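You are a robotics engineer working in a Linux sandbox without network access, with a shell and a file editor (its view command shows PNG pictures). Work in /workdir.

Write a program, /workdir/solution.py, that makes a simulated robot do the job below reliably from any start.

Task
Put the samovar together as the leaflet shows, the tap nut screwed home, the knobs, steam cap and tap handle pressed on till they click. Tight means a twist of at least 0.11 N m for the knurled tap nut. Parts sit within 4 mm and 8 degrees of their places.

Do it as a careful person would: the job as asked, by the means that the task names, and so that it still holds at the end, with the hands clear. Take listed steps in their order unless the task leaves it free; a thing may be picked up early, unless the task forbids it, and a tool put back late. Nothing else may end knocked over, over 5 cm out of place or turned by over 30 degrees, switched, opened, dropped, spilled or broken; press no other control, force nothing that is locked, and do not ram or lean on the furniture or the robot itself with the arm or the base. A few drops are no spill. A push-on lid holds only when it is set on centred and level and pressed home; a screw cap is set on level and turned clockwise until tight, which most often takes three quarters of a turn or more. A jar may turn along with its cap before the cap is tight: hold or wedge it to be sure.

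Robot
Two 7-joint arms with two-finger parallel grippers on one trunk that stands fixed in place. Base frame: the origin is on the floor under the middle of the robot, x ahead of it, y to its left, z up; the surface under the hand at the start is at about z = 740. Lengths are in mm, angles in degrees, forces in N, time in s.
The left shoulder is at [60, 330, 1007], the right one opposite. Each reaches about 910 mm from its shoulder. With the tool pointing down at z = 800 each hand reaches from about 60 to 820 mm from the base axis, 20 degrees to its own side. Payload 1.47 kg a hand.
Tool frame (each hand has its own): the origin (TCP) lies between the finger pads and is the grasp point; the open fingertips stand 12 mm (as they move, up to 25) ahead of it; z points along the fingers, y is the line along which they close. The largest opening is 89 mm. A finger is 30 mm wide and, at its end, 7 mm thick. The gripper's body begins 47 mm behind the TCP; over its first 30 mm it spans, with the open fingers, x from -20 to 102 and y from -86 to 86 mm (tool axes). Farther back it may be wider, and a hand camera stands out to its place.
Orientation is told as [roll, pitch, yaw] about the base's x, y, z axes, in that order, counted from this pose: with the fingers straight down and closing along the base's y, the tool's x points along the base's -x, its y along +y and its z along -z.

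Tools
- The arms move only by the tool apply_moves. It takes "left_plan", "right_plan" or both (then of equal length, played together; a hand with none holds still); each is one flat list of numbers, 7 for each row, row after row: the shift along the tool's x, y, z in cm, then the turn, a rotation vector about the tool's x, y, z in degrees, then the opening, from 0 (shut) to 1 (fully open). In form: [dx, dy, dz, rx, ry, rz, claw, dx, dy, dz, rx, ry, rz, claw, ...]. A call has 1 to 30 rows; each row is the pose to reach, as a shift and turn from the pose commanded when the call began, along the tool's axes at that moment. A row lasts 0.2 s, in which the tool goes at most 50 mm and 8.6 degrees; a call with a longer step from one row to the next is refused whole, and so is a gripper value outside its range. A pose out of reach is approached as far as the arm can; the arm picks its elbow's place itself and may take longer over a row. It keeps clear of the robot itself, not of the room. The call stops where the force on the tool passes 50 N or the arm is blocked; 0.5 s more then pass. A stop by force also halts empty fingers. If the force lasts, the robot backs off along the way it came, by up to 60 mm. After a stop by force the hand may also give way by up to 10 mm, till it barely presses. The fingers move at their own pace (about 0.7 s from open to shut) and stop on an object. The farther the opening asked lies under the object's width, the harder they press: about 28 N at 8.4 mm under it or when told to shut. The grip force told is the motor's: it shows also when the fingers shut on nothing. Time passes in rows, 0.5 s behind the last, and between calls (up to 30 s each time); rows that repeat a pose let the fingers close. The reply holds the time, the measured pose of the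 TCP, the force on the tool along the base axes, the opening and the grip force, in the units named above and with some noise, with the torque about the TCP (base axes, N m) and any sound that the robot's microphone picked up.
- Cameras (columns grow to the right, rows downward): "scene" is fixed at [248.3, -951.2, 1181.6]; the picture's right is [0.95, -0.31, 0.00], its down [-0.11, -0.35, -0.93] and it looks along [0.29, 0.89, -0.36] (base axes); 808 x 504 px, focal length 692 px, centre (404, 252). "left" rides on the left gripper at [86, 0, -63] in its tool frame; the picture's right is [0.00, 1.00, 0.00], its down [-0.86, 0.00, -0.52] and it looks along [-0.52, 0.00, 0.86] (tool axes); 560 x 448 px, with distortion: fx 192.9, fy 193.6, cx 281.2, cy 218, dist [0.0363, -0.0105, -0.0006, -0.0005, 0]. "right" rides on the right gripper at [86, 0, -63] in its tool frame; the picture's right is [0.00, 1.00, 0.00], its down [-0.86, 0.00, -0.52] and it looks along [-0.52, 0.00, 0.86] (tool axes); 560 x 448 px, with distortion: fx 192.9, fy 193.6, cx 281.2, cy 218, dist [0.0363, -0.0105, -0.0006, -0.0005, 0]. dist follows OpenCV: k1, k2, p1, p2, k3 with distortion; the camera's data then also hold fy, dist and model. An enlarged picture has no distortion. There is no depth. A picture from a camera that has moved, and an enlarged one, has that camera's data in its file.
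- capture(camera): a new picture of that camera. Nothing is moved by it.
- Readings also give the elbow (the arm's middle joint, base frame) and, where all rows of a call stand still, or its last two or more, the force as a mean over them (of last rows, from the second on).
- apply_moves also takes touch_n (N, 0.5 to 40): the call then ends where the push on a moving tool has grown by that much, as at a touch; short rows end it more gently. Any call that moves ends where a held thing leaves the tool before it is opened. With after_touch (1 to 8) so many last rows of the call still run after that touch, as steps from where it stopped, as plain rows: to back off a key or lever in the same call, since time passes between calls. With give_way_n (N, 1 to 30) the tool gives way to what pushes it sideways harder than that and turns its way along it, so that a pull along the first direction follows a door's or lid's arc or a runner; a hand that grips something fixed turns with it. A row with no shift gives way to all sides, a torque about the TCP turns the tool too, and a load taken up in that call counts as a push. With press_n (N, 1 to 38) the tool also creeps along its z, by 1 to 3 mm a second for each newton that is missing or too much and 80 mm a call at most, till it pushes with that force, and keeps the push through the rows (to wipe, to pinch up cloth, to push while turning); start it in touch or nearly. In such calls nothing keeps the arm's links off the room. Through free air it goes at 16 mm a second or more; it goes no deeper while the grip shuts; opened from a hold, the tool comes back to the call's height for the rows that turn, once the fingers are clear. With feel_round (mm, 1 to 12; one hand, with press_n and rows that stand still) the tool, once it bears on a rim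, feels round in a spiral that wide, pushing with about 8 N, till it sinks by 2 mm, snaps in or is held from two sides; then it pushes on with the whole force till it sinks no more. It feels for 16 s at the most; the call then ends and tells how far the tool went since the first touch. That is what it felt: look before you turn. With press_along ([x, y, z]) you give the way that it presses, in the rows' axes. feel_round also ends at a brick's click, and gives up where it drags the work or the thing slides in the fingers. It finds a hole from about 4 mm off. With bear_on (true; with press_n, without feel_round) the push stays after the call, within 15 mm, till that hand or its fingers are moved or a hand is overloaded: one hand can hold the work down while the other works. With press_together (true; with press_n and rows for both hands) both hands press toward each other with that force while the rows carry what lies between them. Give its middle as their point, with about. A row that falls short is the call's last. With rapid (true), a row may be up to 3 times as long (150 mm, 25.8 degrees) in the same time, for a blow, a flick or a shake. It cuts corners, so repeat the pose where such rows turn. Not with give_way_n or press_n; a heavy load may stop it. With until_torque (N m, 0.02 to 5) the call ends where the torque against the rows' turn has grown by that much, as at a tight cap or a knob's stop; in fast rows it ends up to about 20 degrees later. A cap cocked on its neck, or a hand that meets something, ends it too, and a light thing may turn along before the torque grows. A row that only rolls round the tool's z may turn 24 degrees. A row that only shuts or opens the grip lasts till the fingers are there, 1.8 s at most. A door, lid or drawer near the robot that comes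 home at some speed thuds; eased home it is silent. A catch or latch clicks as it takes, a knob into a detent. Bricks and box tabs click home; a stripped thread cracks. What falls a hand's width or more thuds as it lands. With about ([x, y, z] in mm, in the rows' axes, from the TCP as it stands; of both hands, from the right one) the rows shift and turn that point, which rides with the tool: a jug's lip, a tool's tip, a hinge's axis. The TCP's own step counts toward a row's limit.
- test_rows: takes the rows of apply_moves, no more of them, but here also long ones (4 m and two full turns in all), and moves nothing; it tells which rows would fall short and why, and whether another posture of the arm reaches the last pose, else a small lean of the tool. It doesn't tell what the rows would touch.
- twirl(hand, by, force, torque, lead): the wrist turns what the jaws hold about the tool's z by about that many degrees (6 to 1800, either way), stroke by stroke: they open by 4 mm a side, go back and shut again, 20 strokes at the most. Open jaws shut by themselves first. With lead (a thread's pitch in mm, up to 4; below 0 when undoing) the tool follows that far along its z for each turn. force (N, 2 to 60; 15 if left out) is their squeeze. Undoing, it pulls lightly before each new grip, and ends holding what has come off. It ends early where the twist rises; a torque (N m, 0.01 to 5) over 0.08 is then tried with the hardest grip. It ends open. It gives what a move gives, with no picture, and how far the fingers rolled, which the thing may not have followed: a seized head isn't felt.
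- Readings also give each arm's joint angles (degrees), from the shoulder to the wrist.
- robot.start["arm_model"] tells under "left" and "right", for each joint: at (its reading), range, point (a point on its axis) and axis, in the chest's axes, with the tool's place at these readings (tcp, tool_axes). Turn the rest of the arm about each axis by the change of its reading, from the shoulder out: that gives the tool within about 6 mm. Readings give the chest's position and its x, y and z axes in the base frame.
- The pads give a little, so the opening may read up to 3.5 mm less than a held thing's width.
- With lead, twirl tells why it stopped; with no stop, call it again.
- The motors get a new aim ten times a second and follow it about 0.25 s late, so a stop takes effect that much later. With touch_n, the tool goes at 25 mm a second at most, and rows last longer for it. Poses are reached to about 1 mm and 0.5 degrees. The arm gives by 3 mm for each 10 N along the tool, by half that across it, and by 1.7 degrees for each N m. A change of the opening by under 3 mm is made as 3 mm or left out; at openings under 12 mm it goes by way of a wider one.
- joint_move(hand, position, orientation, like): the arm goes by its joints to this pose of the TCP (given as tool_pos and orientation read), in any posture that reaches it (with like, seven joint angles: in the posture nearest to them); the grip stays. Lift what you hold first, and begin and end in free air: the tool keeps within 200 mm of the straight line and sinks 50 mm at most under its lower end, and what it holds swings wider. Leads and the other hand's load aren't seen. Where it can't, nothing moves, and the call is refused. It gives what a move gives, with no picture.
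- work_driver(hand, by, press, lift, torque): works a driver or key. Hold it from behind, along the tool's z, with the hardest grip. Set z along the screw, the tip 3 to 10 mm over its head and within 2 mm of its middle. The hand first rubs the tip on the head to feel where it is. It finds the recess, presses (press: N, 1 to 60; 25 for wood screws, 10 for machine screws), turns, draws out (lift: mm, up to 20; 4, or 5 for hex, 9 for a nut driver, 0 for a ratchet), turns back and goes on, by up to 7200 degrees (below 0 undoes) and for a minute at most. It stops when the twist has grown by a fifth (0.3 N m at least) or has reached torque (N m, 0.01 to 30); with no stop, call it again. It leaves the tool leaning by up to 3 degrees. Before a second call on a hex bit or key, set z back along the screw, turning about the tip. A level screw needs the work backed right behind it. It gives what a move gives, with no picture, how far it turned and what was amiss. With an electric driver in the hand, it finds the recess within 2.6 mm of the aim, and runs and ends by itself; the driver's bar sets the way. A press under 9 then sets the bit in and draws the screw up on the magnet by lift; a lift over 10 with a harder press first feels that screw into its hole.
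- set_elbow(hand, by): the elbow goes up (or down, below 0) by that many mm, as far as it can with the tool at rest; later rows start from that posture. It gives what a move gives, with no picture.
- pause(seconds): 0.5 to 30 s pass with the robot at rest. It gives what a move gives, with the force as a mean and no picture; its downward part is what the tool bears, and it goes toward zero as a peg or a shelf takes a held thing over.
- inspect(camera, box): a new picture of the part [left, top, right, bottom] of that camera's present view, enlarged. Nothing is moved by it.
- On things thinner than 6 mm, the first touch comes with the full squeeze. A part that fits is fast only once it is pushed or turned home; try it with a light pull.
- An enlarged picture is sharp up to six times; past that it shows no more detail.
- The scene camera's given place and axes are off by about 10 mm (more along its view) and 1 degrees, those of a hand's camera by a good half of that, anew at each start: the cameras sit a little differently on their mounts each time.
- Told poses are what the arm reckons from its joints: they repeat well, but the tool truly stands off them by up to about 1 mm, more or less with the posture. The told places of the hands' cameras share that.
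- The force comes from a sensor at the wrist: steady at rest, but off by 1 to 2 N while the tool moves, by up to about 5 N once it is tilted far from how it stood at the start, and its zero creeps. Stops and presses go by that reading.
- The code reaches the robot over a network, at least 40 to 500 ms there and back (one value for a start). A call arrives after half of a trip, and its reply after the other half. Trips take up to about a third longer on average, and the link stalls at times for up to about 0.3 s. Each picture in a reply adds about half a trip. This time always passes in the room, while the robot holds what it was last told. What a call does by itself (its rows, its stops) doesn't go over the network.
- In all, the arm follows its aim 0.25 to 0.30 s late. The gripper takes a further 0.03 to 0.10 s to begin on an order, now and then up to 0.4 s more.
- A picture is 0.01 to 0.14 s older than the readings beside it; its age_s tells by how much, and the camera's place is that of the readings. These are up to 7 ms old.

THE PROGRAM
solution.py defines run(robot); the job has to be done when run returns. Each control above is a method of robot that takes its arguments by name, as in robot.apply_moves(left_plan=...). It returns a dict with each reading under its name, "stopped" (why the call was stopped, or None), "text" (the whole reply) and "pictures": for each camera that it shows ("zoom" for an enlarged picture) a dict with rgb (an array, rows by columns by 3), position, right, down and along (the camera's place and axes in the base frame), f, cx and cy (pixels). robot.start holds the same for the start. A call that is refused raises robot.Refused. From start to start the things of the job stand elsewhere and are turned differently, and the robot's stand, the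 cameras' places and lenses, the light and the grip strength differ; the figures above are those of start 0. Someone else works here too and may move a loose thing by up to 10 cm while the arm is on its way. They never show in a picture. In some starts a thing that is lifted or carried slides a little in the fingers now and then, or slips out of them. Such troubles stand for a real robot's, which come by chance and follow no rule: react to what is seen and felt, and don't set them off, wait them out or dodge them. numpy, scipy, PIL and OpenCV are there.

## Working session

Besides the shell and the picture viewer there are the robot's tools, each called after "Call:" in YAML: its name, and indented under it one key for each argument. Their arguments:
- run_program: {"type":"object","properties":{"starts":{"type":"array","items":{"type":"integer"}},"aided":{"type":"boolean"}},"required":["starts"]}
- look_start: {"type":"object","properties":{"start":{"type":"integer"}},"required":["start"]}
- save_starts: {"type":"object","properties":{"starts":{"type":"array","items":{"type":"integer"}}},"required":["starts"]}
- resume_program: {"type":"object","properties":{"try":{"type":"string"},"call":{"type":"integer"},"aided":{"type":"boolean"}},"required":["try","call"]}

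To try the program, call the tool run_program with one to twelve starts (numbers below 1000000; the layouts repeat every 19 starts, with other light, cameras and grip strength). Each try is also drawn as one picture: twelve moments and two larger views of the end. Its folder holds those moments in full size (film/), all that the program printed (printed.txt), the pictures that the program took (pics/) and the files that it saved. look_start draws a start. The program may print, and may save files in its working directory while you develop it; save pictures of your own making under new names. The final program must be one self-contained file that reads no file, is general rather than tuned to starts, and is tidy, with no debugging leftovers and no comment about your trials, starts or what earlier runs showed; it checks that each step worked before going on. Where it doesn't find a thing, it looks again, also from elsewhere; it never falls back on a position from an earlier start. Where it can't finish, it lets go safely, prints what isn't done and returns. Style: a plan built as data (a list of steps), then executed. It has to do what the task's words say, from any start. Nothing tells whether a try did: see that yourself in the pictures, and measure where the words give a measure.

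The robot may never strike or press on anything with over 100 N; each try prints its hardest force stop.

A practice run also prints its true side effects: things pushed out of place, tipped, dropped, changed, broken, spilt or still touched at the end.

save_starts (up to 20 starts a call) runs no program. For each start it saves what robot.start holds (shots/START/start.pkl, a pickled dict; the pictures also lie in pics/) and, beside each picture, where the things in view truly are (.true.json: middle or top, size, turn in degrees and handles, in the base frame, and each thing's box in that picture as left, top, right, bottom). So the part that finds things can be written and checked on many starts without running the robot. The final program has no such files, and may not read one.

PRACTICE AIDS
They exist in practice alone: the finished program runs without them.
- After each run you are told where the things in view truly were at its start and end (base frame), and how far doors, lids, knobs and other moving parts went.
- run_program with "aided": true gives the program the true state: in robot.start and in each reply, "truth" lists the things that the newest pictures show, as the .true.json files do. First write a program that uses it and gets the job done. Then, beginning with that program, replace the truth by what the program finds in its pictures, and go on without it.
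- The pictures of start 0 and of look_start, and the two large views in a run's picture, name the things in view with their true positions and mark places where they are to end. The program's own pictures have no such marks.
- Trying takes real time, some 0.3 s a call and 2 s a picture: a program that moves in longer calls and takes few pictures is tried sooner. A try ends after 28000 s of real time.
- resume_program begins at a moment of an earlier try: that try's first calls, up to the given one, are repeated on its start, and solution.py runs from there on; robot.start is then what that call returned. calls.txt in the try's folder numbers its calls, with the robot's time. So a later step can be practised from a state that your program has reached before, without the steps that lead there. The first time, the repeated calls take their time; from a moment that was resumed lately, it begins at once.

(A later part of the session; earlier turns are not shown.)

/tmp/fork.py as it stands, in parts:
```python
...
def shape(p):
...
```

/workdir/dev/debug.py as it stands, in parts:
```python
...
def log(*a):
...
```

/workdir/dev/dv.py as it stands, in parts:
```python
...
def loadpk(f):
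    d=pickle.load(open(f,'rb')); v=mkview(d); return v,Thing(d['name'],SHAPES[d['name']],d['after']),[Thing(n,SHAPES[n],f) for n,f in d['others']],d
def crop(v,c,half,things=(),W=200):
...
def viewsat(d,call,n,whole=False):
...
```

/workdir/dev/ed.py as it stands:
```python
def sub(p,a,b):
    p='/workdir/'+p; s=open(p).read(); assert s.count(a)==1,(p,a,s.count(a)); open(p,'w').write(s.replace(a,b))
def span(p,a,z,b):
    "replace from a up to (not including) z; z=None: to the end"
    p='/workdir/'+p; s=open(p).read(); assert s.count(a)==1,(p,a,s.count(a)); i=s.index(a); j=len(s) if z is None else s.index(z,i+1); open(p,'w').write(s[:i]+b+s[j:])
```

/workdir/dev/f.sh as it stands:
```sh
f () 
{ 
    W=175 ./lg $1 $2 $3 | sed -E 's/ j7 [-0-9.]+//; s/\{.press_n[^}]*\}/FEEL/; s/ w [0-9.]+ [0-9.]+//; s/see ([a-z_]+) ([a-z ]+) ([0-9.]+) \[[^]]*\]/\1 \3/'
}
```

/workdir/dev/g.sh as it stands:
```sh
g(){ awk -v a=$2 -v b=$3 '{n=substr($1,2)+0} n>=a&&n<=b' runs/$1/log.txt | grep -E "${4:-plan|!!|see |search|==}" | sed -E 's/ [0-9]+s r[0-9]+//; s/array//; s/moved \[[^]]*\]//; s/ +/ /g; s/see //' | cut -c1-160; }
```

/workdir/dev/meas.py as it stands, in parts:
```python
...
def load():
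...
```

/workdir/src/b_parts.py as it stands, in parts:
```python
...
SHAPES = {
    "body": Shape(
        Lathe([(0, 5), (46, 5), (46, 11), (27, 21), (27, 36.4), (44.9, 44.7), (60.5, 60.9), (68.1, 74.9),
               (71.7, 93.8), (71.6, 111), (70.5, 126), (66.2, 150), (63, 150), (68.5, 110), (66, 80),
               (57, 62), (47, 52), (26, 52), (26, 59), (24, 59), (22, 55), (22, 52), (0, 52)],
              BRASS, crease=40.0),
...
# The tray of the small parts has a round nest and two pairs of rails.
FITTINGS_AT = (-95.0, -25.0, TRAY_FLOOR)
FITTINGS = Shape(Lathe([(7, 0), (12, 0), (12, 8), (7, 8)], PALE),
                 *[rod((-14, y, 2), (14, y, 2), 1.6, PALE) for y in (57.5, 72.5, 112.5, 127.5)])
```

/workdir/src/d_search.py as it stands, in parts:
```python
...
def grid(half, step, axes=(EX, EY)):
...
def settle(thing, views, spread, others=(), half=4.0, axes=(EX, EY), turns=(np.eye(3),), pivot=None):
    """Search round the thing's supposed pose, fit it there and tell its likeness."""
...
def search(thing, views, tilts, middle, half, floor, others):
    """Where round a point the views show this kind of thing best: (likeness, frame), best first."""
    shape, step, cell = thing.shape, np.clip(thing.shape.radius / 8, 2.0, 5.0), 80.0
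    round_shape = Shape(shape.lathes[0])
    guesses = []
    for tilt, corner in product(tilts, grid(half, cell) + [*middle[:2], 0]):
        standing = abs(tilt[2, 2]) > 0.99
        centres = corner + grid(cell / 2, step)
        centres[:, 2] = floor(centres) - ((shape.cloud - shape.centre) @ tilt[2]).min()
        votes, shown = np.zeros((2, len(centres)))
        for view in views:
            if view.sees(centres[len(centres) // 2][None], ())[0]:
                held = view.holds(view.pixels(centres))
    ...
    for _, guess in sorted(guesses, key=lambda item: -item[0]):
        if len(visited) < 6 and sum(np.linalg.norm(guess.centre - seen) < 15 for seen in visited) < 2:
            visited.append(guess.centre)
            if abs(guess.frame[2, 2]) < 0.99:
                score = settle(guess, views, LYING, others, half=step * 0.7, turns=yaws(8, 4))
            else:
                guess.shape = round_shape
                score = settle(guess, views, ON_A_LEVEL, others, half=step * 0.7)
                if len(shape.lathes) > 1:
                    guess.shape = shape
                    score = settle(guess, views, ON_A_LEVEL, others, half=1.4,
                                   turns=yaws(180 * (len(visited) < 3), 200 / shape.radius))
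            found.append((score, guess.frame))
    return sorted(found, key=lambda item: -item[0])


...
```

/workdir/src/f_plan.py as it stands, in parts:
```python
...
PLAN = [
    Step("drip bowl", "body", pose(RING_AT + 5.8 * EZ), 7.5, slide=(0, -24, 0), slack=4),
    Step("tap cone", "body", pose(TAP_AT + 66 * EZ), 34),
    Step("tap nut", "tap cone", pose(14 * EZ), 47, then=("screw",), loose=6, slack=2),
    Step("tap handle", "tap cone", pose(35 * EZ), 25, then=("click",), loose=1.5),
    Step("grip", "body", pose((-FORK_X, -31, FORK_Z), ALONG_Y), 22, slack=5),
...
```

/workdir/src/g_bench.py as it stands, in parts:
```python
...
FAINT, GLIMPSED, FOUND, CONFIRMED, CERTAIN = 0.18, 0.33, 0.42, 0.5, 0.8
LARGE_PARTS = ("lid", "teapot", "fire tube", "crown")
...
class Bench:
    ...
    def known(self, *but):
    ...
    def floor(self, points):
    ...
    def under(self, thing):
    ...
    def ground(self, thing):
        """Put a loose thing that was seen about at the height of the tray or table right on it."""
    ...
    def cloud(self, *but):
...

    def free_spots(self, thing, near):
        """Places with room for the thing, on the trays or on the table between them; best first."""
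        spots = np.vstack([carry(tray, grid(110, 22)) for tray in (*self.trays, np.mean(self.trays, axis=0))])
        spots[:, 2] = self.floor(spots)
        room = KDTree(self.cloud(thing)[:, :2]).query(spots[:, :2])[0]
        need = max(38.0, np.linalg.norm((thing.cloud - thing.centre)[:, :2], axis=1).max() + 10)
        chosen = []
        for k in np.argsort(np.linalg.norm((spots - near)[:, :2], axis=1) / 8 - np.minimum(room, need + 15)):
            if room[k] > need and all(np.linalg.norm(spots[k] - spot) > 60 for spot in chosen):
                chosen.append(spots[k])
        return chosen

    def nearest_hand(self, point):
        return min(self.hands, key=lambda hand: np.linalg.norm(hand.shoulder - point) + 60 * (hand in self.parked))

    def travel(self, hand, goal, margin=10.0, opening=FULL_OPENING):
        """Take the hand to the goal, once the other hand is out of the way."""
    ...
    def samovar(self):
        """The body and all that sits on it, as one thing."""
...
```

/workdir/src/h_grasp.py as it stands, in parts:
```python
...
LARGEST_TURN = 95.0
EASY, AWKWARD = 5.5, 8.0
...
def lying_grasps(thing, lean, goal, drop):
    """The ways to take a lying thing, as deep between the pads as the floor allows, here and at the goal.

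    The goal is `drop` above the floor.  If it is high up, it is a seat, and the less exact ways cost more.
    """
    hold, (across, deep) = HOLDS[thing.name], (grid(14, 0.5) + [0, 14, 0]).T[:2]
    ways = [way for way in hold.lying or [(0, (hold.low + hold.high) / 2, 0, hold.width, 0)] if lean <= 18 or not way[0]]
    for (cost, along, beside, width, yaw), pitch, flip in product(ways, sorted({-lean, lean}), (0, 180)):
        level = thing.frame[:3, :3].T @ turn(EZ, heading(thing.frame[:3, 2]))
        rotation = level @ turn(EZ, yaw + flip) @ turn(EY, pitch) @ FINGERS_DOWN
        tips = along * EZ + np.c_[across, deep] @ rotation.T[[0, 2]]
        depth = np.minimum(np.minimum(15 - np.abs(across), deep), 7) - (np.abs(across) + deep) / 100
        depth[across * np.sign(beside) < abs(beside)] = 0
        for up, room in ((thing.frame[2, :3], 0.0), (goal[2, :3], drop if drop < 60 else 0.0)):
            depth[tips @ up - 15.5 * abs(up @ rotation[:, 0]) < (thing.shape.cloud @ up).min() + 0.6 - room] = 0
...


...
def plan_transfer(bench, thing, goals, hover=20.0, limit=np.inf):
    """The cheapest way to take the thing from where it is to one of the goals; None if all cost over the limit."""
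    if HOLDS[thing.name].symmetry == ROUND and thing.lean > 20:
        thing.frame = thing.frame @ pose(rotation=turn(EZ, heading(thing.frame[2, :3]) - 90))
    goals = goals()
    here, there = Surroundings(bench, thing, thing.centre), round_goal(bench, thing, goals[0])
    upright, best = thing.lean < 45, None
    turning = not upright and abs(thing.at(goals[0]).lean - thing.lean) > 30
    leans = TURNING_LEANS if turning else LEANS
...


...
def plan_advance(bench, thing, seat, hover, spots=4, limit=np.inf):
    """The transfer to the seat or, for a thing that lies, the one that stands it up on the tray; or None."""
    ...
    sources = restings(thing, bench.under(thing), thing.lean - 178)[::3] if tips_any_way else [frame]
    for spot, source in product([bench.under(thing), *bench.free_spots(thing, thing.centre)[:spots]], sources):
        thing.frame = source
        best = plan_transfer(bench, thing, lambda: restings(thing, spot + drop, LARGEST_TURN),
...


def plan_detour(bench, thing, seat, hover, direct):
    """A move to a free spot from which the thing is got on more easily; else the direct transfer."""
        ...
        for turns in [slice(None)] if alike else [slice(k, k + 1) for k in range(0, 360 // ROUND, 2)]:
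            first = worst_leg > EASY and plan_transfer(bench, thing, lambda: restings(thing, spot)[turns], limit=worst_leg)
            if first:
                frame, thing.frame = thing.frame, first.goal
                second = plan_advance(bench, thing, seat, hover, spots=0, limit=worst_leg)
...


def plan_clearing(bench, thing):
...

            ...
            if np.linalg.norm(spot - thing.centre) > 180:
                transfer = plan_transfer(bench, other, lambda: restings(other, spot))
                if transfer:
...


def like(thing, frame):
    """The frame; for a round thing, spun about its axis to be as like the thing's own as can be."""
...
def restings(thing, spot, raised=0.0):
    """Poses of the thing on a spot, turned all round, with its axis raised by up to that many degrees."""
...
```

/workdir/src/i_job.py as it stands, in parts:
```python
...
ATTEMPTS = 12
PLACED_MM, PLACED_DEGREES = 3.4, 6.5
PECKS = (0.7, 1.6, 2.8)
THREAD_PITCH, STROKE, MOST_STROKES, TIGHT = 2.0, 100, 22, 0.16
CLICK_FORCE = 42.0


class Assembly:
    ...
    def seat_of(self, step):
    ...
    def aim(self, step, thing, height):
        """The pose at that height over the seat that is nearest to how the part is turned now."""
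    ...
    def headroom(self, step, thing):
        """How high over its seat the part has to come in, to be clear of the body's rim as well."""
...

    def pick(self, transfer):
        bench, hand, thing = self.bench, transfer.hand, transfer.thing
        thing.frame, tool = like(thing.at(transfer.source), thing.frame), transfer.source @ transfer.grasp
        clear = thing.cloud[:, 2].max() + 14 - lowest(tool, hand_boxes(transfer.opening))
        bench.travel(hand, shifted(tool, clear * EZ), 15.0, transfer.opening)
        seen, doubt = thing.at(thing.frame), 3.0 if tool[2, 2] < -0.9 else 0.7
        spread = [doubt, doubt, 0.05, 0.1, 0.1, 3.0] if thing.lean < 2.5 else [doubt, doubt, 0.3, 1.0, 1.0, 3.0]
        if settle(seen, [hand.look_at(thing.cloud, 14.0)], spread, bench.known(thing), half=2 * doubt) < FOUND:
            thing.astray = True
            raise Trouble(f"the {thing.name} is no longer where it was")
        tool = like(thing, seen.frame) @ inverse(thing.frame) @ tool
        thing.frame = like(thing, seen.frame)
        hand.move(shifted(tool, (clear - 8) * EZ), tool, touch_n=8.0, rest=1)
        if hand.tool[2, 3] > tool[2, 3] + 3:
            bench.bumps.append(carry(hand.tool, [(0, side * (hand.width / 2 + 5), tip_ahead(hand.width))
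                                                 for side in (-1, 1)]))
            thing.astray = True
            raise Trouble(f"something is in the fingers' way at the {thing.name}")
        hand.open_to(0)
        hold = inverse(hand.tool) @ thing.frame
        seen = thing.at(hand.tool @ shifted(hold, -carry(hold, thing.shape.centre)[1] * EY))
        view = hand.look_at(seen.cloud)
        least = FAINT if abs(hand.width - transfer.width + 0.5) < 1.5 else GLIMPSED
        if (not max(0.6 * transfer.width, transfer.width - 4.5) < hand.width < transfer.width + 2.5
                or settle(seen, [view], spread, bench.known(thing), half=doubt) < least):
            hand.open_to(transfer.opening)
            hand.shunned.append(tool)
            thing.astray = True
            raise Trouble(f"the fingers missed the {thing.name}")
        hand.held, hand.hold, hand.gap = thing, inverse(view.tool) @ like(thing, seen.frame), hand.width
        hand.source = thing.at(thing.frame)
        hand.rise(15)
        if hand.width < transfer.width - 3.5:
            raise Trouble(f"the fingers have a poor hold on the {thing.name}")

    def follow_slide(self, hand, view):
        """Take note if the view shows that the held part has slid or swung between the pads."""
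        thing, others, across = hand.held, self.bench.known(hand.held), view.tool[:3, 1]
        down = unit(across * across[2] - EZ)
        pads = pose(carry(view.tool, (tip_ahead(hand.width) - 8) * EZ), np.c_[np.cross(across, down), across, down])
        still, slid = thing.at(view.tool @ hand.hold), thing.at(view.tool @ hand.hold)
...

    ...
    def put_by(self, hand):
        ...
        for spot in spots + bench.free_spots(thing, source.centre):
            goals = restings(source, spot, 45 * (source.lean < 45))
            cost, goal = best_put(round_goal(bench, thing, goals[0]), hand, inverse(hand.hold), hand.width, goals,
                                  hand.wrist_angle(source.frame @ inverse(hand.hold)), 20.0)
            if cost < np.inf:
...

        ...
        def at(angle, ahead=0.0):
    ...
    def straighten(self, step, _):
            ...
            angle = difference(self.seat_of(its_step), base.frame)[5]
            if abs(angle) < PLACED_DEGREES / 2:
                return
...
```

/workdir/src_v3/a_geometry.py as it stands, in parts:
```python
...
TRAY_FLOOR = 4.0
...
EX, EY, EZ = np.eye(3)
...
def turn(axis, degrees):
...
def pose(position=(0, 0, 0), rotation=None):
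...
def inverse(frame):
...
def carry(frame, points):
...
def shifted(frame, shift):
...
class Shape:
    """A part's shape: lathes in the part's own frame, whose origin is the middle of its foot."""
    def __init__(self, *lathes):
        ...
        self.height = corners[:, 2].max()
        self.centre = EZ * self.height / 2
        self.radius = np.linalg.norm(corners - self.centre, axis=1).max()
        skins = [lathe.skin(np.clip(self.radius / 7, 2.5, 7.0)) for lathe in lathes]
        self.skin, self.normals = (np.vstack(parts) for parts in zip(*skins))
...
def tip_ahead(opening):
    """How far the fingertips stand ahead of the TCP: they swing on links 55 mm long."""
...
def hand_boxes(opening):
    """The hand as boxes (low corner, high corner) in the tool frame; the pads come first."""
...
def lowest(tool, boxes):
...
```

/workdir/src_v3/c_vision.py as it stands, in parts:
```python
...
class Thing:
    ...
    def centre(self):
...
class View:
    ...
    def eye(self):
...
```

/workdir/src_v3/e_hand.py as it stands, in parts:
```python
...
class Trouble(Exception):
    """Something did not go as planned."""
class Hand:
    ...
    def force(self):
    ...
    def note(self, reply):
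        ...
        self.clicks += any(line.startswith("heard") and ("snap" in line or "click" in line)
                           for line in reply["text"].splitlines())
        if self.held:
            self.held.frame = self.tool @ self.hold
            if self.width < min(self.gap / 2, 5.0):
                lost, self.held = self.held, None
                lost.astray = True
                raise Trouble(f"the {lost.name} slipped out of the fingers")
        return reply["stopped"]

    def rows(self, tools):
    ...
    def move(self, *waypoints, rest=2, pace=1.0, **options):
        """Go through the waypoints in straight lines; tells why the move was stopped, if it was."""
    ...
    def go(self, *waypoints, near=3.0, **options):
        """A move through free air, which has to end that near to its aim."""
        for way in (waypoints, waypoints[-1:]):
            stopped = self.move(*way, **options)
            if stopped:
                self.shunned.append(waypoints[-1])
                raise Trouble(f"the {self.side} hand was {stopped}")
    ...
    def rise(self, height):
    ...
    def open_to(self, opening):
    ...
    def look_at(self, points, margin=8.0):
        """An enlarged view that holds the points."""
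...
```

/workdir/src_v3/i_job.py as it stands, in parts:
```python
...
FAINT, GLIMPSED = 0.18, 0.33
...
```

View /workdir/v/a.jpg

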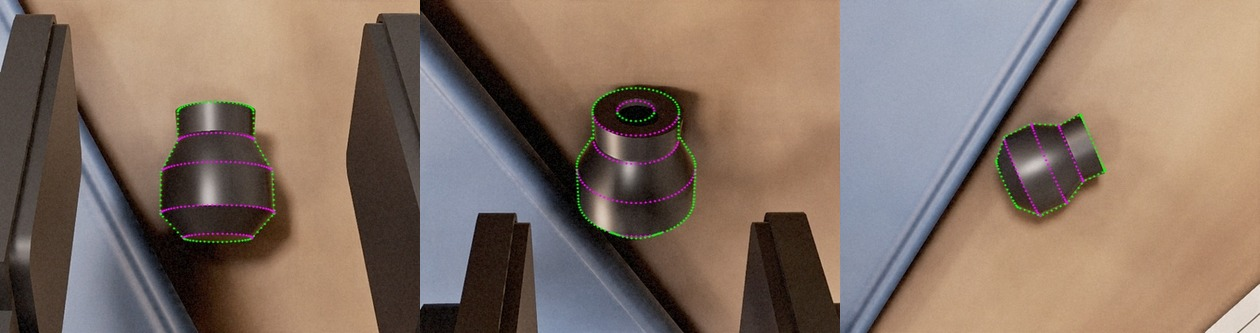

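```bash
cd /workdir && python3 - <<'E'
exec(open('dev/ed.py').read())
sub('src/a_geometry.py','''        self.centre = EZ * self.height / 2
''','''        self.centre = EZ * self.height / 2
        self.end_for_end = pose(self.height * EZ, turn(EX, 180))
''')
E
source dev/f.sh; W=175 ./lg 019_start72 405 422 | sed -E 's/ j7 [-0-9.]+//' | cut -c1-150; python3 m.py v/a.jpg 3 420 $(ls runs/019_start72/o4{09,10,11,12,13}*pick*jpg 2>/dev/null)
```

```text
[405] l 3 [461.9,103.0,918.6] [-0.1,0.0,-179.2] F [0.1,-0.7,0.0] w 28.4 0.1 
[406] see check grip 0.88 [0.89 -0.08 0.05 -0. 0.22 0.16] at [493.55 102.83 870.05] lean 89.8 err (([-0.44,-0.58,0.17]),11,91.0)
[406] == state grip
[406] plan grip left cost 4.1 tilt -0>-0 open 28 to [494.8 -106.09 870.]
[407] l 1 [462.1,103.4,929.2] [-0.1,0.0,-179.2] F [0.1,-0.6,0.0] w 28.4 0.2 
[408] l 15 [315.7,-234.8,930.4] [0.1,-0.1,180.0] F [0.2,-0.5,0.1] w 28.4 0.0 
[409] l 6 t8.0 [315.2,-235.2,801.3] [0.1,-0.1,179.9] F [0.0,-0.8,0.0] w 28.4 0.1 
[410] see pick grip 0.82 [-1.81 -2.05 -0.01 0. 0.27 -0.58] at [344.06 -236.56 752.89] lean 89.7 err (([-1.94,-1.23,-0.96]),0,-90.0)
[411] l 3 t8.0 [312.7,-235.6,771.0] [0.1,-0.1,179.4] F [0.1,-0.9,-0.1] w 28.4 0.1 
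[412] l 1 [313.0,-235.6,770.5] [0.2,-0.1,179.7] F [0.0,-0.9,0.0] Tz 0.12 w 18.0 28.1 
[413] see pick grip 0.63 [-0.62 -0.32 -0.17 0. 0.4 -0.09] at [343.44 -236.31 752.72] lean 89.3 err (([-2.56,-0.93,-0.92]),1,-90.0)
[414] l 2 [313.3,-236.5,785.5] [0.3,-0.1,179.6] F [-0.1,-0.6,-3.3] w 18.0 27.8 
[415] l 1 [313.2,-236.2,802.8] [0.0,-0.1,179.6] F [0.4,-0.8,-3.6] Tz 0.04 w 18.0 28.0 
[416] l 12 [463.7,-106.2,928.0] [0.0,0.9,-179.1] F [-0.1,-0.8,-0.2] w 18.0 28.0 
[417] see see_samovar body 0.7 [0.64 1.19 0. 0. 0. 0.46] at [463.37 -0.72 740.] lean 0.0 err (([-0.62,-0.7 ,0.]),0,-89.0)
[418] l 3 t8.0 [464.2,-104.7,910.0] [0.1,0.4,-178.7] F [0.2,-1.3,-0.2] w 18.0 27.8 
[419] see follow_slide grip 0.39 [-2.04 -0.2 -15.79 -0.36 16.76 -0.26] at [492.75 -104.66 876.53] lean 73.1 err (([-4.9 ,-0.97,-1.44]),21,-91.0)
[419] ! slid grip [-0.74 0.01 6.85 0.11 -16.77 0.27]
[419] see see_base body 0.61 [0.43 -0.43 0. -0. 0. -0.32] at [463.8 -1.14 740.] lean 0.0 err (([-0.19,-0.83,0.]),0,-89.0)
[420] l 8 [459.0,-106.0,915.8] [0.3,17.1,-178.6] F [0.5,-0.6,-0.3] Tz 0.06 w 18.0 28.0 
[421] see follow_slide grip 0.54 [-0.3 -0.27 -2.68 -0.05 2.49 -0.46] at [495.72 -106.26 889.34] lean 87.3 err (([-4.25,-1.41,-4.18]),6,-89.0)
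[421] see see_base body 0.66 [-0.64 0.14 0. 0. 0. 0.1] at [463.16 -1. 740.] lean 0.0 err (([-0.83,-0.79,0.]),0,-89.0)
[422] l 11 t3.0 [457.8,-104.9,892.7] [0.4,17.1,-178.6] F [0.4,-0.9,0.6] Tz 0.07 w 18.0 28.2 TOUCH11
[422] set grip proud -1.12
```

View /workdir/v/a.jpg

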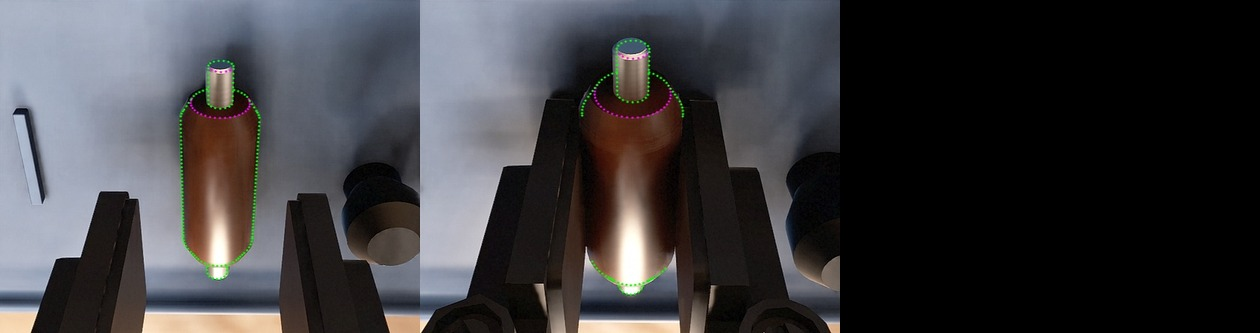

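```bash
cd /workdir; cat > dev/lifts.py <<'E'
import re,glob,sys,collections,numpy as np,pickle
D=collections.defaultdict(list)
for d in sorted(sum([glob.glob(f'/workdir/runs/{a}_*') for a in sys.argv[1:]],[])):
    rec={r[0]:r for r in pickle.load(open(d+'/rec.pkl','rb'))[1]}
    L=open(d+'/log.txt').read().splitlines()
    for i,l in enumerate(L[2:-2],2):
        m=re.match(r'\[(\d+).*see pick ([a-z ]+) ',l)
        if m and re.search(r' w [\d.]+ (\d\d)',L[i-1]) and re.search(r' w [\d.]+ (\d\d)',L[i+1]):
            v=lambda s:[np.array(re.findall(r'-?[\d.]+',x),float) for x in re.findall(r'\[([^]]*)\]',s)[1:4]]
            a,b=v(L[i-1]),v(L[i+1]); p=v(L[i-2])
            D[m[2]].append((d[-11:],int(m[1]),a[0][2],p[2][2]-b[2][2],-b[2][2]))
for n,r in D.items():
    w=np.array([x[3] for x in r]); print(n,len(r),'dF',np.round(np.percentile(w,[0,50,95,100]),1),'F',np.round(np.percentile([x[4] for x in r],[0,50,95,100]),1),[x[:2] for x in r if x[3]>np.median(w)+1.3])
for k in ('016','017','018','019'): print(k,sorted(round(x[2]) for x in D['grip'] if x[0].startswith(k)))
E
python3 dev/lifts.py 016 017 018 019; grep -n "def tip_ahead" -A4 src/a_geometry.py
```

```text
234:def tip_ahead(opening):
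235-    """How far the fingertips stand ahead of the TCP: they swing on links 55 mm long."""
236-    return float(np.sqrt(55.0 ** 2 - (opening / 2 - 9.0) ** 2) - 30.0)
237-
238-Traceback (most recent call last):
  File "/workdir/dev/lifts.py", line 11, in <module>
    D[m[2]].append((d[-11:],int(m[1]),a[0][2],p[2][2]-b[2][2],-b[2][2]))
                                              ~^^^
IndexError: list index out of range
```

```bash
cd /workdir && sed -i "s/            a,b=v(L\[i-1\]),v(L\[i+1\]); p=v(L\[i-2\])/            a,b=v(L[i-1]),v(L[i+1]); p=v([x for x in L[:i-2] if ' F [' in x][-1])/" dev/lifts.py; grep -n "^\[41[1-4] " runs/019_start72/log.txt | cut -c1-170;  python3 dev/lifts.py 016 017 018 019
```

```text
399:[411 940s r1997]     l 3 {'touch_n': 8.0} [312.7, -235.6, 771.0] [0.1, -0.1, 179.4] F [0.1, -0.9, -0.1] Tz 0.0 w 28.4 0.1 j7 33.7 
400:[412 941s r2000]     l 1  [313.0, -235.6, 770.5] [0.2, -0.1, 179.7] F [0.0, -0.9, 0.0] Tz 0.12 w 18.0 28.1 j7 33.9 
401:[413 941s r2002]   see pick grip 0.63 moved [-0.62 -0.32 -0.17  0.    0.4  -0.09] at [ 343.44 -236.31  752.72] lean 89.3 err (array([-2.56, -0.93, -0.92]), 1, -90.0)
402:[414 942s r2007]     l 2  [313.3, -236.5, 785.5] [0.3, -0.1, 179.6] F [-0.1, -0.6, -3.3] Tz 0.02 w 18.0 27.8 j7 34.1 
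drip bowl 51 dF [-0.2  0.7  0.9  1.2] F [-0.3  0.6  1.2  1.5] []
tap cone 50 dF [-0.7  0.5  0.6  0.8] F [-0.5  0.4  0.9  1.4] []
tap nut 38 dF [-0.2  0.4  0.7  0.9] F [-0.3  0.4  0.7  1. ] []
tap handle 103 dF [0.  0.4 0.7 1. ] F [-1.5  0.4  1.2  2.4] []
grip 107 dF [-0.5  0.3  0.6  3.3] F [-0.7  0.3  0.8  3.3] [('019_start72', 413)]
fire tube 47 dF [-2.2  2.   2.3  2.4] F [-2.   2.2  2.9  3. ] []
basket 49 dF [-0.1  0.7  1.   1.2] F [-0.5  0.7  1.1  1.5] []
lid 35 dF [1.8 2.3 2.6 2.8] F [1.5 2.4 2.9 3. ] []
steam cap 49 dF [-0.2  0.2  0.6  2.9] F [-0.9  0.3  1.   2.2] [('019_start79', 690)]
knob 74 dF [-0.6  0.2  0.5  0.6] F [-1.   0.2  0.8  1.4] []
crown 37 dF [0.6 1.2 1.6 1.9] F [0.3 1.2 2.  2.1] []
teapot 32 dF [1.6 2.  2.3 2.5] F [1.  1.9 2.8 2.8] []
strainer 37 dF [-0.8  0.3  0.7  0.8] F [-1.2  0.4  0.9  0.9] []
teapot lid 36 dF [-0.2  0.4  0.7  0.9] F [-0.9  0.5  1.   1.2] []
016 [767, 768, 768, 768, 769, 770, 770, 771, 771, 772, 772, 772, 772, 772, 772, 772, 772, 773, 774]
017 [765, 766, 767, 767, 768, 769, 769, 770, 770, 770, 770, 770, 771, 771, 771, 771, 771, 771, 771, 772, 772, 772, 772, 772, 772, 963, 982, 982]
018 [765, 766, 767, 767, 767, 767, 767, 768, 768, 768, 769, 770, 770, 770, 770, 770, 770, 771, 771, 771, 771, 771, 771, 771, 771, 771, 771, 771, 772, 772, 772, 772, 772, 772, 772, 772, 772, 772, 772, 773, 774, 775, 775]
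019 [767, 767, 768, 770, 770, 770, 770, 771, 771, 771, 771, 771, 772, 772, 772, 772, 774]
```

```bash
cd /workdir && export OMP_NUM_THREADS=1; python3 - <<'E'
exec(open('dev/ed.py').read())
sub('src/b_parts.py','FITTINGS_AT = (-95.0, -25.0, TRAY_FLOOR)','FITTINGS_AT, RAIL_Z = (-95.0, -25.0, TRAY_FLOOR), 3.6')
sub('src/h_grasp.py','''        for up, room in ((thing.frame[2, :3], 0.0), (goal[2, :3], drop if drop < 60 else 0.0)):''',
'''        for up, room in ((thing.frame[2, :3], -RAIL_Z * (thing.name == "grip")), (goal[2, :3], drop * (drop < 60))):''')
sub('src/h_grasp.py','as deep between the pads as the floor allows, here and at the goal.','as deep between the pads as floor and rails allow, here and at the goal.')
span('src/i_job.py','    def pick(self, transfer):','    def follow_slide(','''    def pick(self, transfer):
        """Look at the thing once more from just over it, take it, and feel that it alone comes up."""
        bench, hand, thing = self.bench, transfer.hand, transfer.thing
        thing.frame, tool = like(thing.at(transfer.source), thing.frame), transfer.source @ transfer.grasp
        clear = thing.cloud[:, 2].max() + 14 - lowest(tool, hand_boxes(transfer.opening))
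        bench.travel(hand, shifted(tool, clear * EZ), 15.0, transfer.opening)
        seen, doubt = thing.at(thing.frame), 3.0 if tool[2, 2] < -0.9 else 0.7
        spread = [doubt, doubt, 0.05, 0.1, 0.1, 3.0] if thing.lean < 2.5 else [doubt, doubt, 0.3, 1.0, 1.0, 3.0]
        if settle(seen, [hand.look_at(thing.cloud, 14.0)], spread, bench.known(thing), half=2 * doubt) < FOUND:
            thing.astray = True
            raise Trouble(f"the {thing.name} is no longer where it was")
        tool = like(thing, seen.frame) @ inverse(thing.frame) @ tool
        thing.frame = like(thing, seen.frame)
        hand.move(shifted(tool, (clear - 8) * EZ), tool, touch_n=8.0, rest=1)
        if hand.tool[2, 3] > tool[2, 3] + 3:
            bench.bumps.append(carry(hand.tool, [(0, side * (hand.width / 2 + 5), tip_ahead(hand.width))
                                                 for side in (-1, 1)]))
            thing.astray = True
            raise Trouble(f"something is in the fingers' way at the {thing.name}")
        empty = hand.force[2]
        hand.open_to(0)
        hold = inverse(hand.tool) @ thing.frame
        seen = thing.at(hand.tool @ shifted(hold, -carry(hold, thing.shape.centre)[1] * EY))
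        view = hand.look_at(seen.cloud)
        least = FAINT if abs(hand.width - transfer.width + 0.5) < 1.5 else GLIMPSED
        taken = (max(0.6 * transfer.width, transfer.width - 4.5) < hand.width < transfer.width + 2.5
                 and settle(seen, [view], spread, bench.known(thing), half=doubt) > least)
        if taken:
            hand.rise(15)
        if not taken or empty - hand.force[2] > (LARGE_PART_N if thing.name in LARGE_PARTS else SMALL_PART_N):
            hand.move(view.tool, pace=0.1)
            hand.open_to(transfer.opening)
            hand.shunned.append(tool)
            thing.astray = True
            raise Trouble(f"the fingers missed the {thing.name}, or took more than that")
        hand.held, hand.source, hand.gap = thing, thing.at(thing.frame), transfer.width
        hand.hold = inverse(view.tool) @ like(thing, seen.frame)
        hand.note(hand.reply)
        if hand.width < transfer.width - 3.5:
            raise Trouble(f"the fingers have a poor hold on the {thing.name}")

''')
sub('src/i_job.py','CLICK_FORCE = 42.0\n','CLICK_FORCE, SMALL_PART_N, LARGE_PART_N = 42.0, 2.0, 4.0\n')
sub('src/i_job.py','''        hand.held, hand.source, hand.gap = thing, thing.at(thing.frame), transfer.width
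        hand.hold = inverse(view.tool) @ like(thing, seen.frame)
        hand.note(hand.reply)
''','''        hand.held, hand.source, hand.gap = thing, thing.at(thing.frame), view.opening
        hand.hold = inverse(view.tool) @ like(thing, seen.frame)
        hand.follow_load()
''')
sub('src/e_hand.py','''                           for line in reply["text"].splitlines())
        if self.held:
''','''                           for line in reply["text"].splitlines())
        self.follow_load()
        return reply["stopped"]

    def follow_load(self):
        if self.held:
''')
sub('src/e_hand.py','''slipped out of the fingers")
        return reply["stopped"]
''','''slipped out of the fingers")
''')
E
cat > /tmp/t1.py <<'E'
exec(open('/workdir/dev/dv.py').read())
for d,c in (('019_start83',423),('019_start88',458)):
    A,V,T=viewsat(d,c,3); b=A.bench; t=[t for t in b.things if t.name=='fire tube'][0]
    v,s,_,_=loadpk(sorted(glob.glob(f'/workdir/runs/{d}/o{c}_*study*.pk'))[0]); t.frame=s.frame; b.ground(t); st=PLAN[6]
    seat=A.seat_of(st); h=A.headroom(st,t); t0=time.time()
    tr=plan_advance(b,t,seat,h); print(d,t.centre,t.frame[:3,2],b.body.centre,tr and tr.cost)
    tr=tr or plan_detour(b,t,seat,h,None); print(tr and (tr.cost,tr.hand.side,t.at(tr.goal).centre),time.time()-t0)
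E
python3 /tmp/t1.py & python3 dev/fallen.py 018_start61 1 "steam cap,fire tube,knob"; wait
```

```text
steam cap 90 169s basketr0(0,0)w13 FAIL
steam cap 131 3s r4(-35,60)w17 up
steam cap 180 61s r4(60,-35)w17 >90 r6(0,0)w17 >90 l4(60,-30)w17 up
fire tube 90 0s FAIL
fire tube 180 16s l7(60,-35)w42 >90 crownr0(0,0)w76 FAIL
knob 75 5s r5(-35,40)w20 up
knob 90 52s r5(-10,-10)w20 >90 r4(60,-30)w20 up
knob 135 24s l4(-35,60)w20 >75 r3(0,0)w20 >75 l4(33,-42)w20 up
knob 180 23s r7(62,-33)w20 >90 r4(0,0)w20 >90 r4(-35,55)w20 upTraceback (most recent call last):
  File "/tmp/t1.py", line 4, in <module>
    v,s,_,_=loadpk(sorted(glob.glob(f'/workdir/runs/{d}/o{c}_*study*.pk'))[0]); t.frame=s.frame; b.ground(t); st=PLAN[6]
            ~~~~~~^^^^^^^^^^^^^^^^^^^^^^^^^^^^^^^^^^^^^^^^^^^^^^^^^^^^^^^^^^^^
  File "<string>", line 28, in loadpk
KeyError: 'fittings'
```

```bash
cd /workdir && export OMP_NUM_THREADS=1; python3 - <<'E'
exec(open('dev/ed.py').read())
sub('dev/dv.py',"[Thing(n,SHAPES[n],f) for n,f in d['others']],d","[Thing(n,SHAPES.get(n,FITTINGS),f) for n,f in d['others']],d")
sub('src/g_bench.py','def free_spots(self, thing, near):','def free_spots(self, thing, near, standing=False):')
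sub('src/g_bench.py','''        need = max(38.0, np.linalg.norm((thing.cloud - thing.centre)[:, :2], axis=1).max() + 10)
''','''        outline = thing.shape.cloud if standing else thing.cloud - thing.centre
        need = max(38.0, np.linalg.norm(outline[:, :2], axis=1).max() + 10)
''')
sub('src/h_grasp.py','''    for spot, source in product([bench.under(thing), *bench.free_spots(thing, thing.centre)[:spots]], sources):
''','''    free = bench.free_spots(thing, thing.centre, standing=thing.lean < LARGEST_TURN)
    for spot, source in product([bench.under(thing), *free[:spots]], sources):
''')
E
python3 /tmp/t1.py
```

```text
019_start83 [524.96 193.24 767.62] [ 0.18 -0.98  0.04] [527.82 -36.34 815.  ] None
None 1.9888756275177002
019_start88 [479.91  69.7  764.32] [ 0.1  -0.99  0.05] [580.73  -7.07 815.  ] None
None 2.299210786819458
```

```bash
cd /workdir && export OMP_NUM_THREADS=1; python3 - <<'E'
exec(open('dev/ed.py').read())
span('src/g_bench.py','    def free_spots(self, thing, near, standing=False):','    def nearest_hand(','''    def free_spots(self, thing, near):
        """Places with room for the thing to stand, on the trays or on the table between them; best first."""
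        spots = np.vstack([carry(tray, grid(110, 22)) for tray in (*self.trays, np.mean(self.trays, axis=0))])
        spots[:, 2] = self.floor(spots)
        room = KDTree(self.cloud(thing)[:, :2]).query(spots[:, :2])[0]
        need, wish = (max(38.0, np.linalg.norm(outline[:, :2], axis=1).max() + 10)
                      for outline in (thing.shape.cloud, thing.cloud - thing.centre))
        chosen = []
        for k in np.argsort(np.linalg.norm((spots - near)[:, :2], axis=1) / 8 - np.minimum(room, wish + 15)):
            if room[k] > need and all(np.linalg.norm(spots[k] - spot) > 60 for spot in chosen):
                chosen.append(spots[k])
        return chosen

    def with_room(self, thing, frames):
        """Those of the poses in which the thing, seen from above, is clear of all else."""
        cloud, middle = self.cloud(thing)[:, :2], thing.at(frames[0]).centre[:2]
        around = KDTree(cloud[np.linalg.norm(cloud - middle, axis=1) < thing.shape.radius + 10])
        return [frame for frame in frames if around.query(thing.at(frame).cloud[:, :2])[0].min() > 6]

''')
sub('src/h_grasp.py','''    free = bench.free_spots(thing, thing.centre, standing=thing.lean < LARGEST_TURN)
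    for spot, source in product([bench.under(thing), *free[:spots]], sources):
        thing.frame = source
        best = plan_transfer(bench, thing, lambda: restings(thing, spot + drop, LARGEST_TURN),
''','''    for spot, source in product([bench.under(thing), *bench.free_spots(thing, thing.centre)[:spots]], sources):
        thing.frame = source
        best = plan_transfer(bench, thing, lambda: bench.with_room(thing, restings(thing, spot + drop, LARGEST_TURN)),
''')
sub('src/h_grasp.py','''    goals = goals()
''','''    goals = goals()
    if not goals:
        return None
''')
sub('src/h_grasp.py','''            first = worst_leg > EASY and plan_transfer(bench, thing, lambda: restings(thing, spot)[turns], limit=worst_leg)
''','''            first = worst_leg > EASY and plan_transfer(
                bench, thing, lambda: bench.with_room(thing, restings(thing, spot)[turns]), limit=worst_leg)
''')
sub('src/h_grasp.py','lambda: restings(other, spot))','lambda: bench.with_room(other, restings(other, spot)))')
E
python3 /tmp/t1.py & timeout 500 python3 dev/fallen.py 018_start61 1 "fire tube" ; wait
```

```text
019_start83 [524.96 193.24 767.62] [ 0.18 -0.98  0.04] [527.82 -36.34 815.  ] None
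(np.float64(3.5866156625501526), 'left', array([518.04, 226.36, 767.63])) 2.365770101547241
019_start88 [479.91  69.7  764.32] [ 0.1  -0.99  0.05] [580.73  -7.07 815.  ] None
(np.float64(2.9281770366826483), 'left', array([598.73, 243.34, 768.33])) 5.144845008850098
fire tube 90 14s r17(-10,-10)w42 >90 l4(35,-55)w42 up
fire tube 180 14s r4(60,-35)w42 >90 r4(10,10)w42 >90 r3(-35,55)w42 up
```

```bash
cd /workdir && export OMP_NUM_THREADS=1; python3 - <<'E'
exec(open('dev/ed.py').read())
sub('src/i_job.py','''            goals = restings(source, spot, 45 * (source.lean < 45))
''','''            goals = restings(source, spot, 45 * (source.lean < 45))
            goals = bench.with_room(thing, goals) or goals[:1]
''')
E
source dev/g.sh; n=$(grep "== state crown" runs/019_start83/log.txt | sed -E 's/\[([0-9]+).*/\1/'); g 019_start83 $((n-40)) $((n+25)) "see_base|==|!!" | cut -c1-130; echo; g 019_start76 0 3000 '!!|search body' | cut -c1-150
```

```text
[1002] see_base lid 0.92 at [526.39 -37.32 884. ] lean 0.0 err (([-0.61, -1.32, 0. ]), 0, -102.0)
[1015] see_base lid 0.84 at [526.9 -37.24 884. ] lean 0.0 err (([-0.1 , -0.24, 0. ]), 0, -101.0)
[1024] see_base lid 0.79 at [526.44 -37.28 884. ] lean 0.0 err (([-0.56, -1.28, 0. ]), 0, -94.0)
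[1026] see_base lid 0.86 at [526.26 -37.22 884. ] lean 0.0 err (([-0.74, -1.22, 0. ]), 0, -94.0)
[1035] see_base lid 0.83 at [526.5 -37.53 884. ] lean 0.0 err (([-0.5 , -0.53, 0. ]), 0, -97.0)
[1035] == state crown
[1045] !! trouble in place the crown slipped (test)

[56] search body [0.75 0.45 0.12 0.08] [560.89 -16.76 738.61] lean 0 (([ 0.66, -0.57, -1.54]), 0, 178.0)
[328] !! trouble in place the left hand was stopped in row 1 (left hand): the force on the tool changed by as much as was asked; the commanded pose no
[352] search body [0.62 0.12 0.1 0.08] [561.2 -14.7 738.74] lean 0 (([ 0.24, 1.23, -1.23]), 0, 178.0)
[469] !! trouble in place the steam cap slipped (test)
[481] search body [0.59 0.12 0.08 0.08] [561.53 -16.17 739.36] lean 0 (([ 1.12, -0.72, -0.29]), 0, 178.0)
[547] !! trouble in place the steam cap does not go into its place
[575] search body [0.62 0.09 0.08 0.08] [561.88 -16.66 739.7 ] lean 0 (([ 0.81, -1. , -0.08]), 0, 178.0)
[711] !! trouble in place the knob slipped (test)
[723] search body [0.38 0.09 0.08 0.08] [561.12 -19.97 740.27] lean 0 (([ 2.42, -4.08, 0.22]), 0, 178.0)
[728] search body [0.63 0.12 0.1 0.08] [561.9 -16.26 739.16] lean 0 (([ 0.47, -0.58, -0.62]), 0, 178.0)
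[894] !! trouble in place the strainer slipped out of the fingers
[906] search body [0.39 0.14 0.08 0.07] [559.51 -16.36 739.7 ] lean 0 (([-0.7 , -1.55, -0.22]), 0, 178.0)
[911] search body [0.26 0.14 0.08 0.06] [557.59 -20.34 740.06] lean 0 (([-1.01, -5.97, 0.39]), 0, 178.0)
[922] search body [0.17 0.11 0.09 0.06] [555.99 -25.76 739.76] lean 0 (([ -4.59, -10.56, -0.42]), 0, 178.0)
[927] search body [0.3 0.11 0.06 0.06] [560.73 -21.89 740. ] lean 0 (([ 2.5 , -7.17, 0.05]), 0, 178.0)
[938] search body [0.11 0.11 0.08 0.07] [ 763.49 -179.14 740.2 ] lean 0 (([ 167.29, -260.72, 0.2 ]), 0, 178.0)
[943] search body [0.6 0.12 0.07 0.06] [561.74 -17.42 739.57] lean 0 (([ 1.11, -2.14, -0.68]), 0, 178.0)
[989] !! trouble in place the teapot lid slipped (test)
[1001] search body [0.12 0.1 0.1 0.09] [535.61 -25.74 740. ] lean 0 (([-41.63, -12.59, -0.04]), 0, 178.0)
[1006] search body [0.62 0.14 0.1 0.09] [561.65 -16.7 739.12] lean 0 (([ 1.23, -1.67, -0.94]), 0, 178.0)
```

```bash
cd /workdir && grep -n "class Lathe" -A32 src/a_geometry.py | cut -c1-140; source dev/f.sh; f 019_start76 318 329 | cut -c1-130; echo; f 019_start76 505 547 | grep -E "plan|pick|slid|study|see_base|set " | cut -c1-130 | head -14
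```

```text
95:class Lathe:
96-    """A solid of revolution.  Its closed profile of (radius, height) runs up the outside."""
97-
98-    def __init__(self, profile, colour, at=(0, 0, 0), axis=EZ, crease=24.0, drawn=True):
99-        self.colour, self.crease, self.drawn = colour, crease, drawn
100-        self.frame = pose(at, swing(EZ, unit(np.asarray(axis, float))))
101-        self.start = np.array(profile, float)
102-        self.run = np.roll(self.start, -1, axis=0) - self.start
103-        self.length = np.linalg.norm(self.run, axis=1)
104-        self.normal = unit(self.run[:, ::-1] * [1, -1])
105-        self.real = 2 * self.start[:, 0] + self.run[:, 0] > 0
106-        before = np.roll(self.normal, 1, axis=0)
107-        self.bend = np.degrees(np.arctan2(
108-            before[:, 0] * self.normal[:, 1] - before[:, 1] * self.normal[:, 0],
109-            (before * self.normal).sum(1)))
110-        self.middle = (self.start[:, 1].min() + self.start[:, 1].max()) / 2
111-        self.reach = np.linalg.norm(self.start - [0, self.middle], axis=1).max()
112-
113-    def moved(self, motion):
114-        other = copy(self)
115-        other.frame = motion @ self.frame
116-        return other
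117-
118-    @staticmethod
119-    def spun(flat, azimuth):
120-        radius, height, azimuth = np.broadcast_arrays(flat[..., 0], flat[..., 1], azimuth)
121-        return np.stack([radius * np.cos(azimuth), radius * np.sin(azimuth), height], -1)
122-
123-    def edges(self, eye, spacing):
124-        """Points, tangents and an outline flag along the outlines and creases that face the eye."""
125-        away, azimuth = np.hypot(eye[0], eye[1]), np.arctan2(eye[1], eye[0])
126-        gain = self.normal[:, 0] * away
127-        bias = (self.normal * ([0, eye[2]] - self.start)).sum(1)
[318] l 13 [556.9,254.1,918.9] [0.1,0.2,-65.4] F [0.6,0.2,-0.6] 
[319] l 3 t8.0 [557.5,255.0,918.3] [-0.3,-0.1,-65.4] F [1.0,0.3,-0.2] 
[320] pick 0.72 at [557.17 254.29 743.99] lean 0.1 err (([0.1 ,0.29,-0.01]),0,-29.0)
[321] l 3 t8.0 [556.4,254.5,882.8] [0.2,0.2,-65.3] F [0.5,0.3,-0.7] 
[322] l 1 [556.5,254.6,883.1] [0.1,0.2,-65.3] F [0.5,0.4,-0.4] 
[323] pick 0.69 at [556.99 254.49 743.98] lean 0.2 err (([-0.22,0.45,-0.02]),0,-29.0)
[324] l 2 [557.0,254.2,898.4] [0.2,0.2,-65.5] F [1.1,0.7,2.0] 
[325] l 4 [556.1,254.7,1038.0] [0.1,-0.1,-65.6] F [0.6,0.4,-2.5] 
[326] l 12 [561.4,-16.3,1038.9] [0.3,0.2,-91.9] F [0.2,0.4,-2.3] 
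[327] see_samovar 0.54 at [561.23 -14.66 740.] lean 0.0 err (([0.34,1.3 ,-0.]),0,178.0)
[328] l 5 t8.0 [561.0,-16.5,1028.2] [0.6,0.0,-92.0] F [1.1,-1.1,-1.2] TOUCH1
[328] !! trouble in place the left hand was TOUCH1
[329] l 5 t6.0 [562.3,-15.6,1048.1] [0.1,0.2,-91.9] F [0.6,0.3,-2.1] 

[507] pick 0.9 at [510.03 -193.74 748.4] lean 0.0 err 
[510] pick 0.67 at [510.16 -192.81 748.4] lean 0.0 err 
[515] follow_slide 0.71 at [562.14 34.94 916.72] lean 11.2 err 
[515] see_base 0.81 at [560.88 -16.25 884.] lean 0.0 err (([-0.12,-1.25,-0.]),0,178.0)
[518] follow_slide 0.68 at [561.78 34.76 907.48] lean 9.9 err 
[526] follow_slide 0.72 at [560.8 34.25 917.04] lean 10.6 err 
[526] see_base 0.82 at [560.66 -16.03 884.] lean 0.0 err (([-0.34,-1.03,-0.]),0,178.0)
[529] follow_slide 0.7 at [562. 35.02 907.7] lean 10.1 err 
[537] follow_slide 0.75 at [560.29 34.78 917.05] lean 10.7 err 
[537] see_base 0.85 at [560.97 -16.18 884.] lean 0.0 err (([-0.03,-1.18,-0.]),0,178.0)
[540] follow_slide 0.65 at [562.18 33.61 908.84] lean 0.4 err 
```

```bash
cd /workdir && export OMP_NUM_THREADS=1; python3 - <<'E'
exec(open('dev/ed.py').read())
sub('src/d_search.py','''    round_shape = Shape(shape.lathes[0])
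''','''    round_shape = Shape(*[lathe for lathe in shape.lathes
                          if lathe.frame[2, 2] > 0.99 and np.linalg.norm(lathe.frame[:2, 3]) < 8])
''')
sub('src/d_search.py','if len(shape.lathes) > 1:','if len(shape.lathes) > len(round_shape.lathes):')
sub('src/e_hand.py','''        """A move through free air, which has to end that near to its aim."""
        for way in (waypoints, waypoints[-1:]):
            stopped = self.move(*way, **options)
            if stopped:
''','''        """A move through free air, which has to end that near to its aim.  A light touch counts if felt twice."""
        for again, way in enumerate((waypoints, waypoints[-1:])):
            stopped = self.move(*way, **options)
            if stopped and (again or "touch_n" not in options):
''')
sub('src/i_job.py','abs(angle) < PLACED_DEGREES / 2:','abs(angle) < STRAIGHT_DEGREES:')
sub('src/i_job.py','PLACED_MM, PLACED_DEGREES = 3.4, 6.5','PLACED_MM, PLACED_DEGREES, STRAIGHT_DEGREES = 3.4, 6.5, 2.8')
E
cat > /tmp/t2.py <<'E'
exec(open('/workdir/dev/dv.py').read())
for c,n in eval(sys.argv[1]):
    A,V,T=viewsat('019_start76',c,n,True); b=A.bench; s=b.samovar(); t0=time.time()
    o=[x for x in b.known() if not x.seated]
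    f=search(s,V,[np.eye(3)],s.frame[:3,3],160,b.floor,o); print(c,[round(x[0],2) for x in f],f[0][1][:3,3],round(time.time()-t0))
E
python3 /tmp/t2.py "(723,2),(906,2),(911,3)" & python3 /tmp/t2.py "(922,2),(927,3),(938,2),(1001,2)"; wait
```

```text
723 [0.65, 0.14, np.float64(0.09), np.float64(0.08), 0.08, np.float64(0.08)] [562.15 -16.27 739.24] 59
906 [0.63, np.float64(0.13), np.float64(0.13), np.float64(0.09), np.float64(0.08), np.float64(0.07)] [561.87 -16.84 739.42] 84
911 [0.62, np.float64(0.15), np.float64(0.11), np.float64(0.1), np.float64(0.09), np.float64(0.08)] [561.93 -17.   739.29] 129
922 [0.58, np.float64(0.11), 0.11, np.float64(0.08), np.float64(0.07), np.float64(0.06)] [562.55 -17.37 739.71] 85
927 [0.61, np.float64(0.13), np.float64(0.1), np.float64(0.08), np.float64(0.08), np.float64(0.06)] [561.96 -17.14 739.66] 128
938 [0.61, np.float64(0.13), np.float64(0.08), np.float64(0.08), np.float64(0.08), np.float64(0.05)] [561.94 -16.76 739.53] 86
1001 [0.59, np.float64(0.11), np.float64(0.11), np.float64(0.1), 0.1, np.float64(0.08)] [562.83 -17.12 739.24] 89
```

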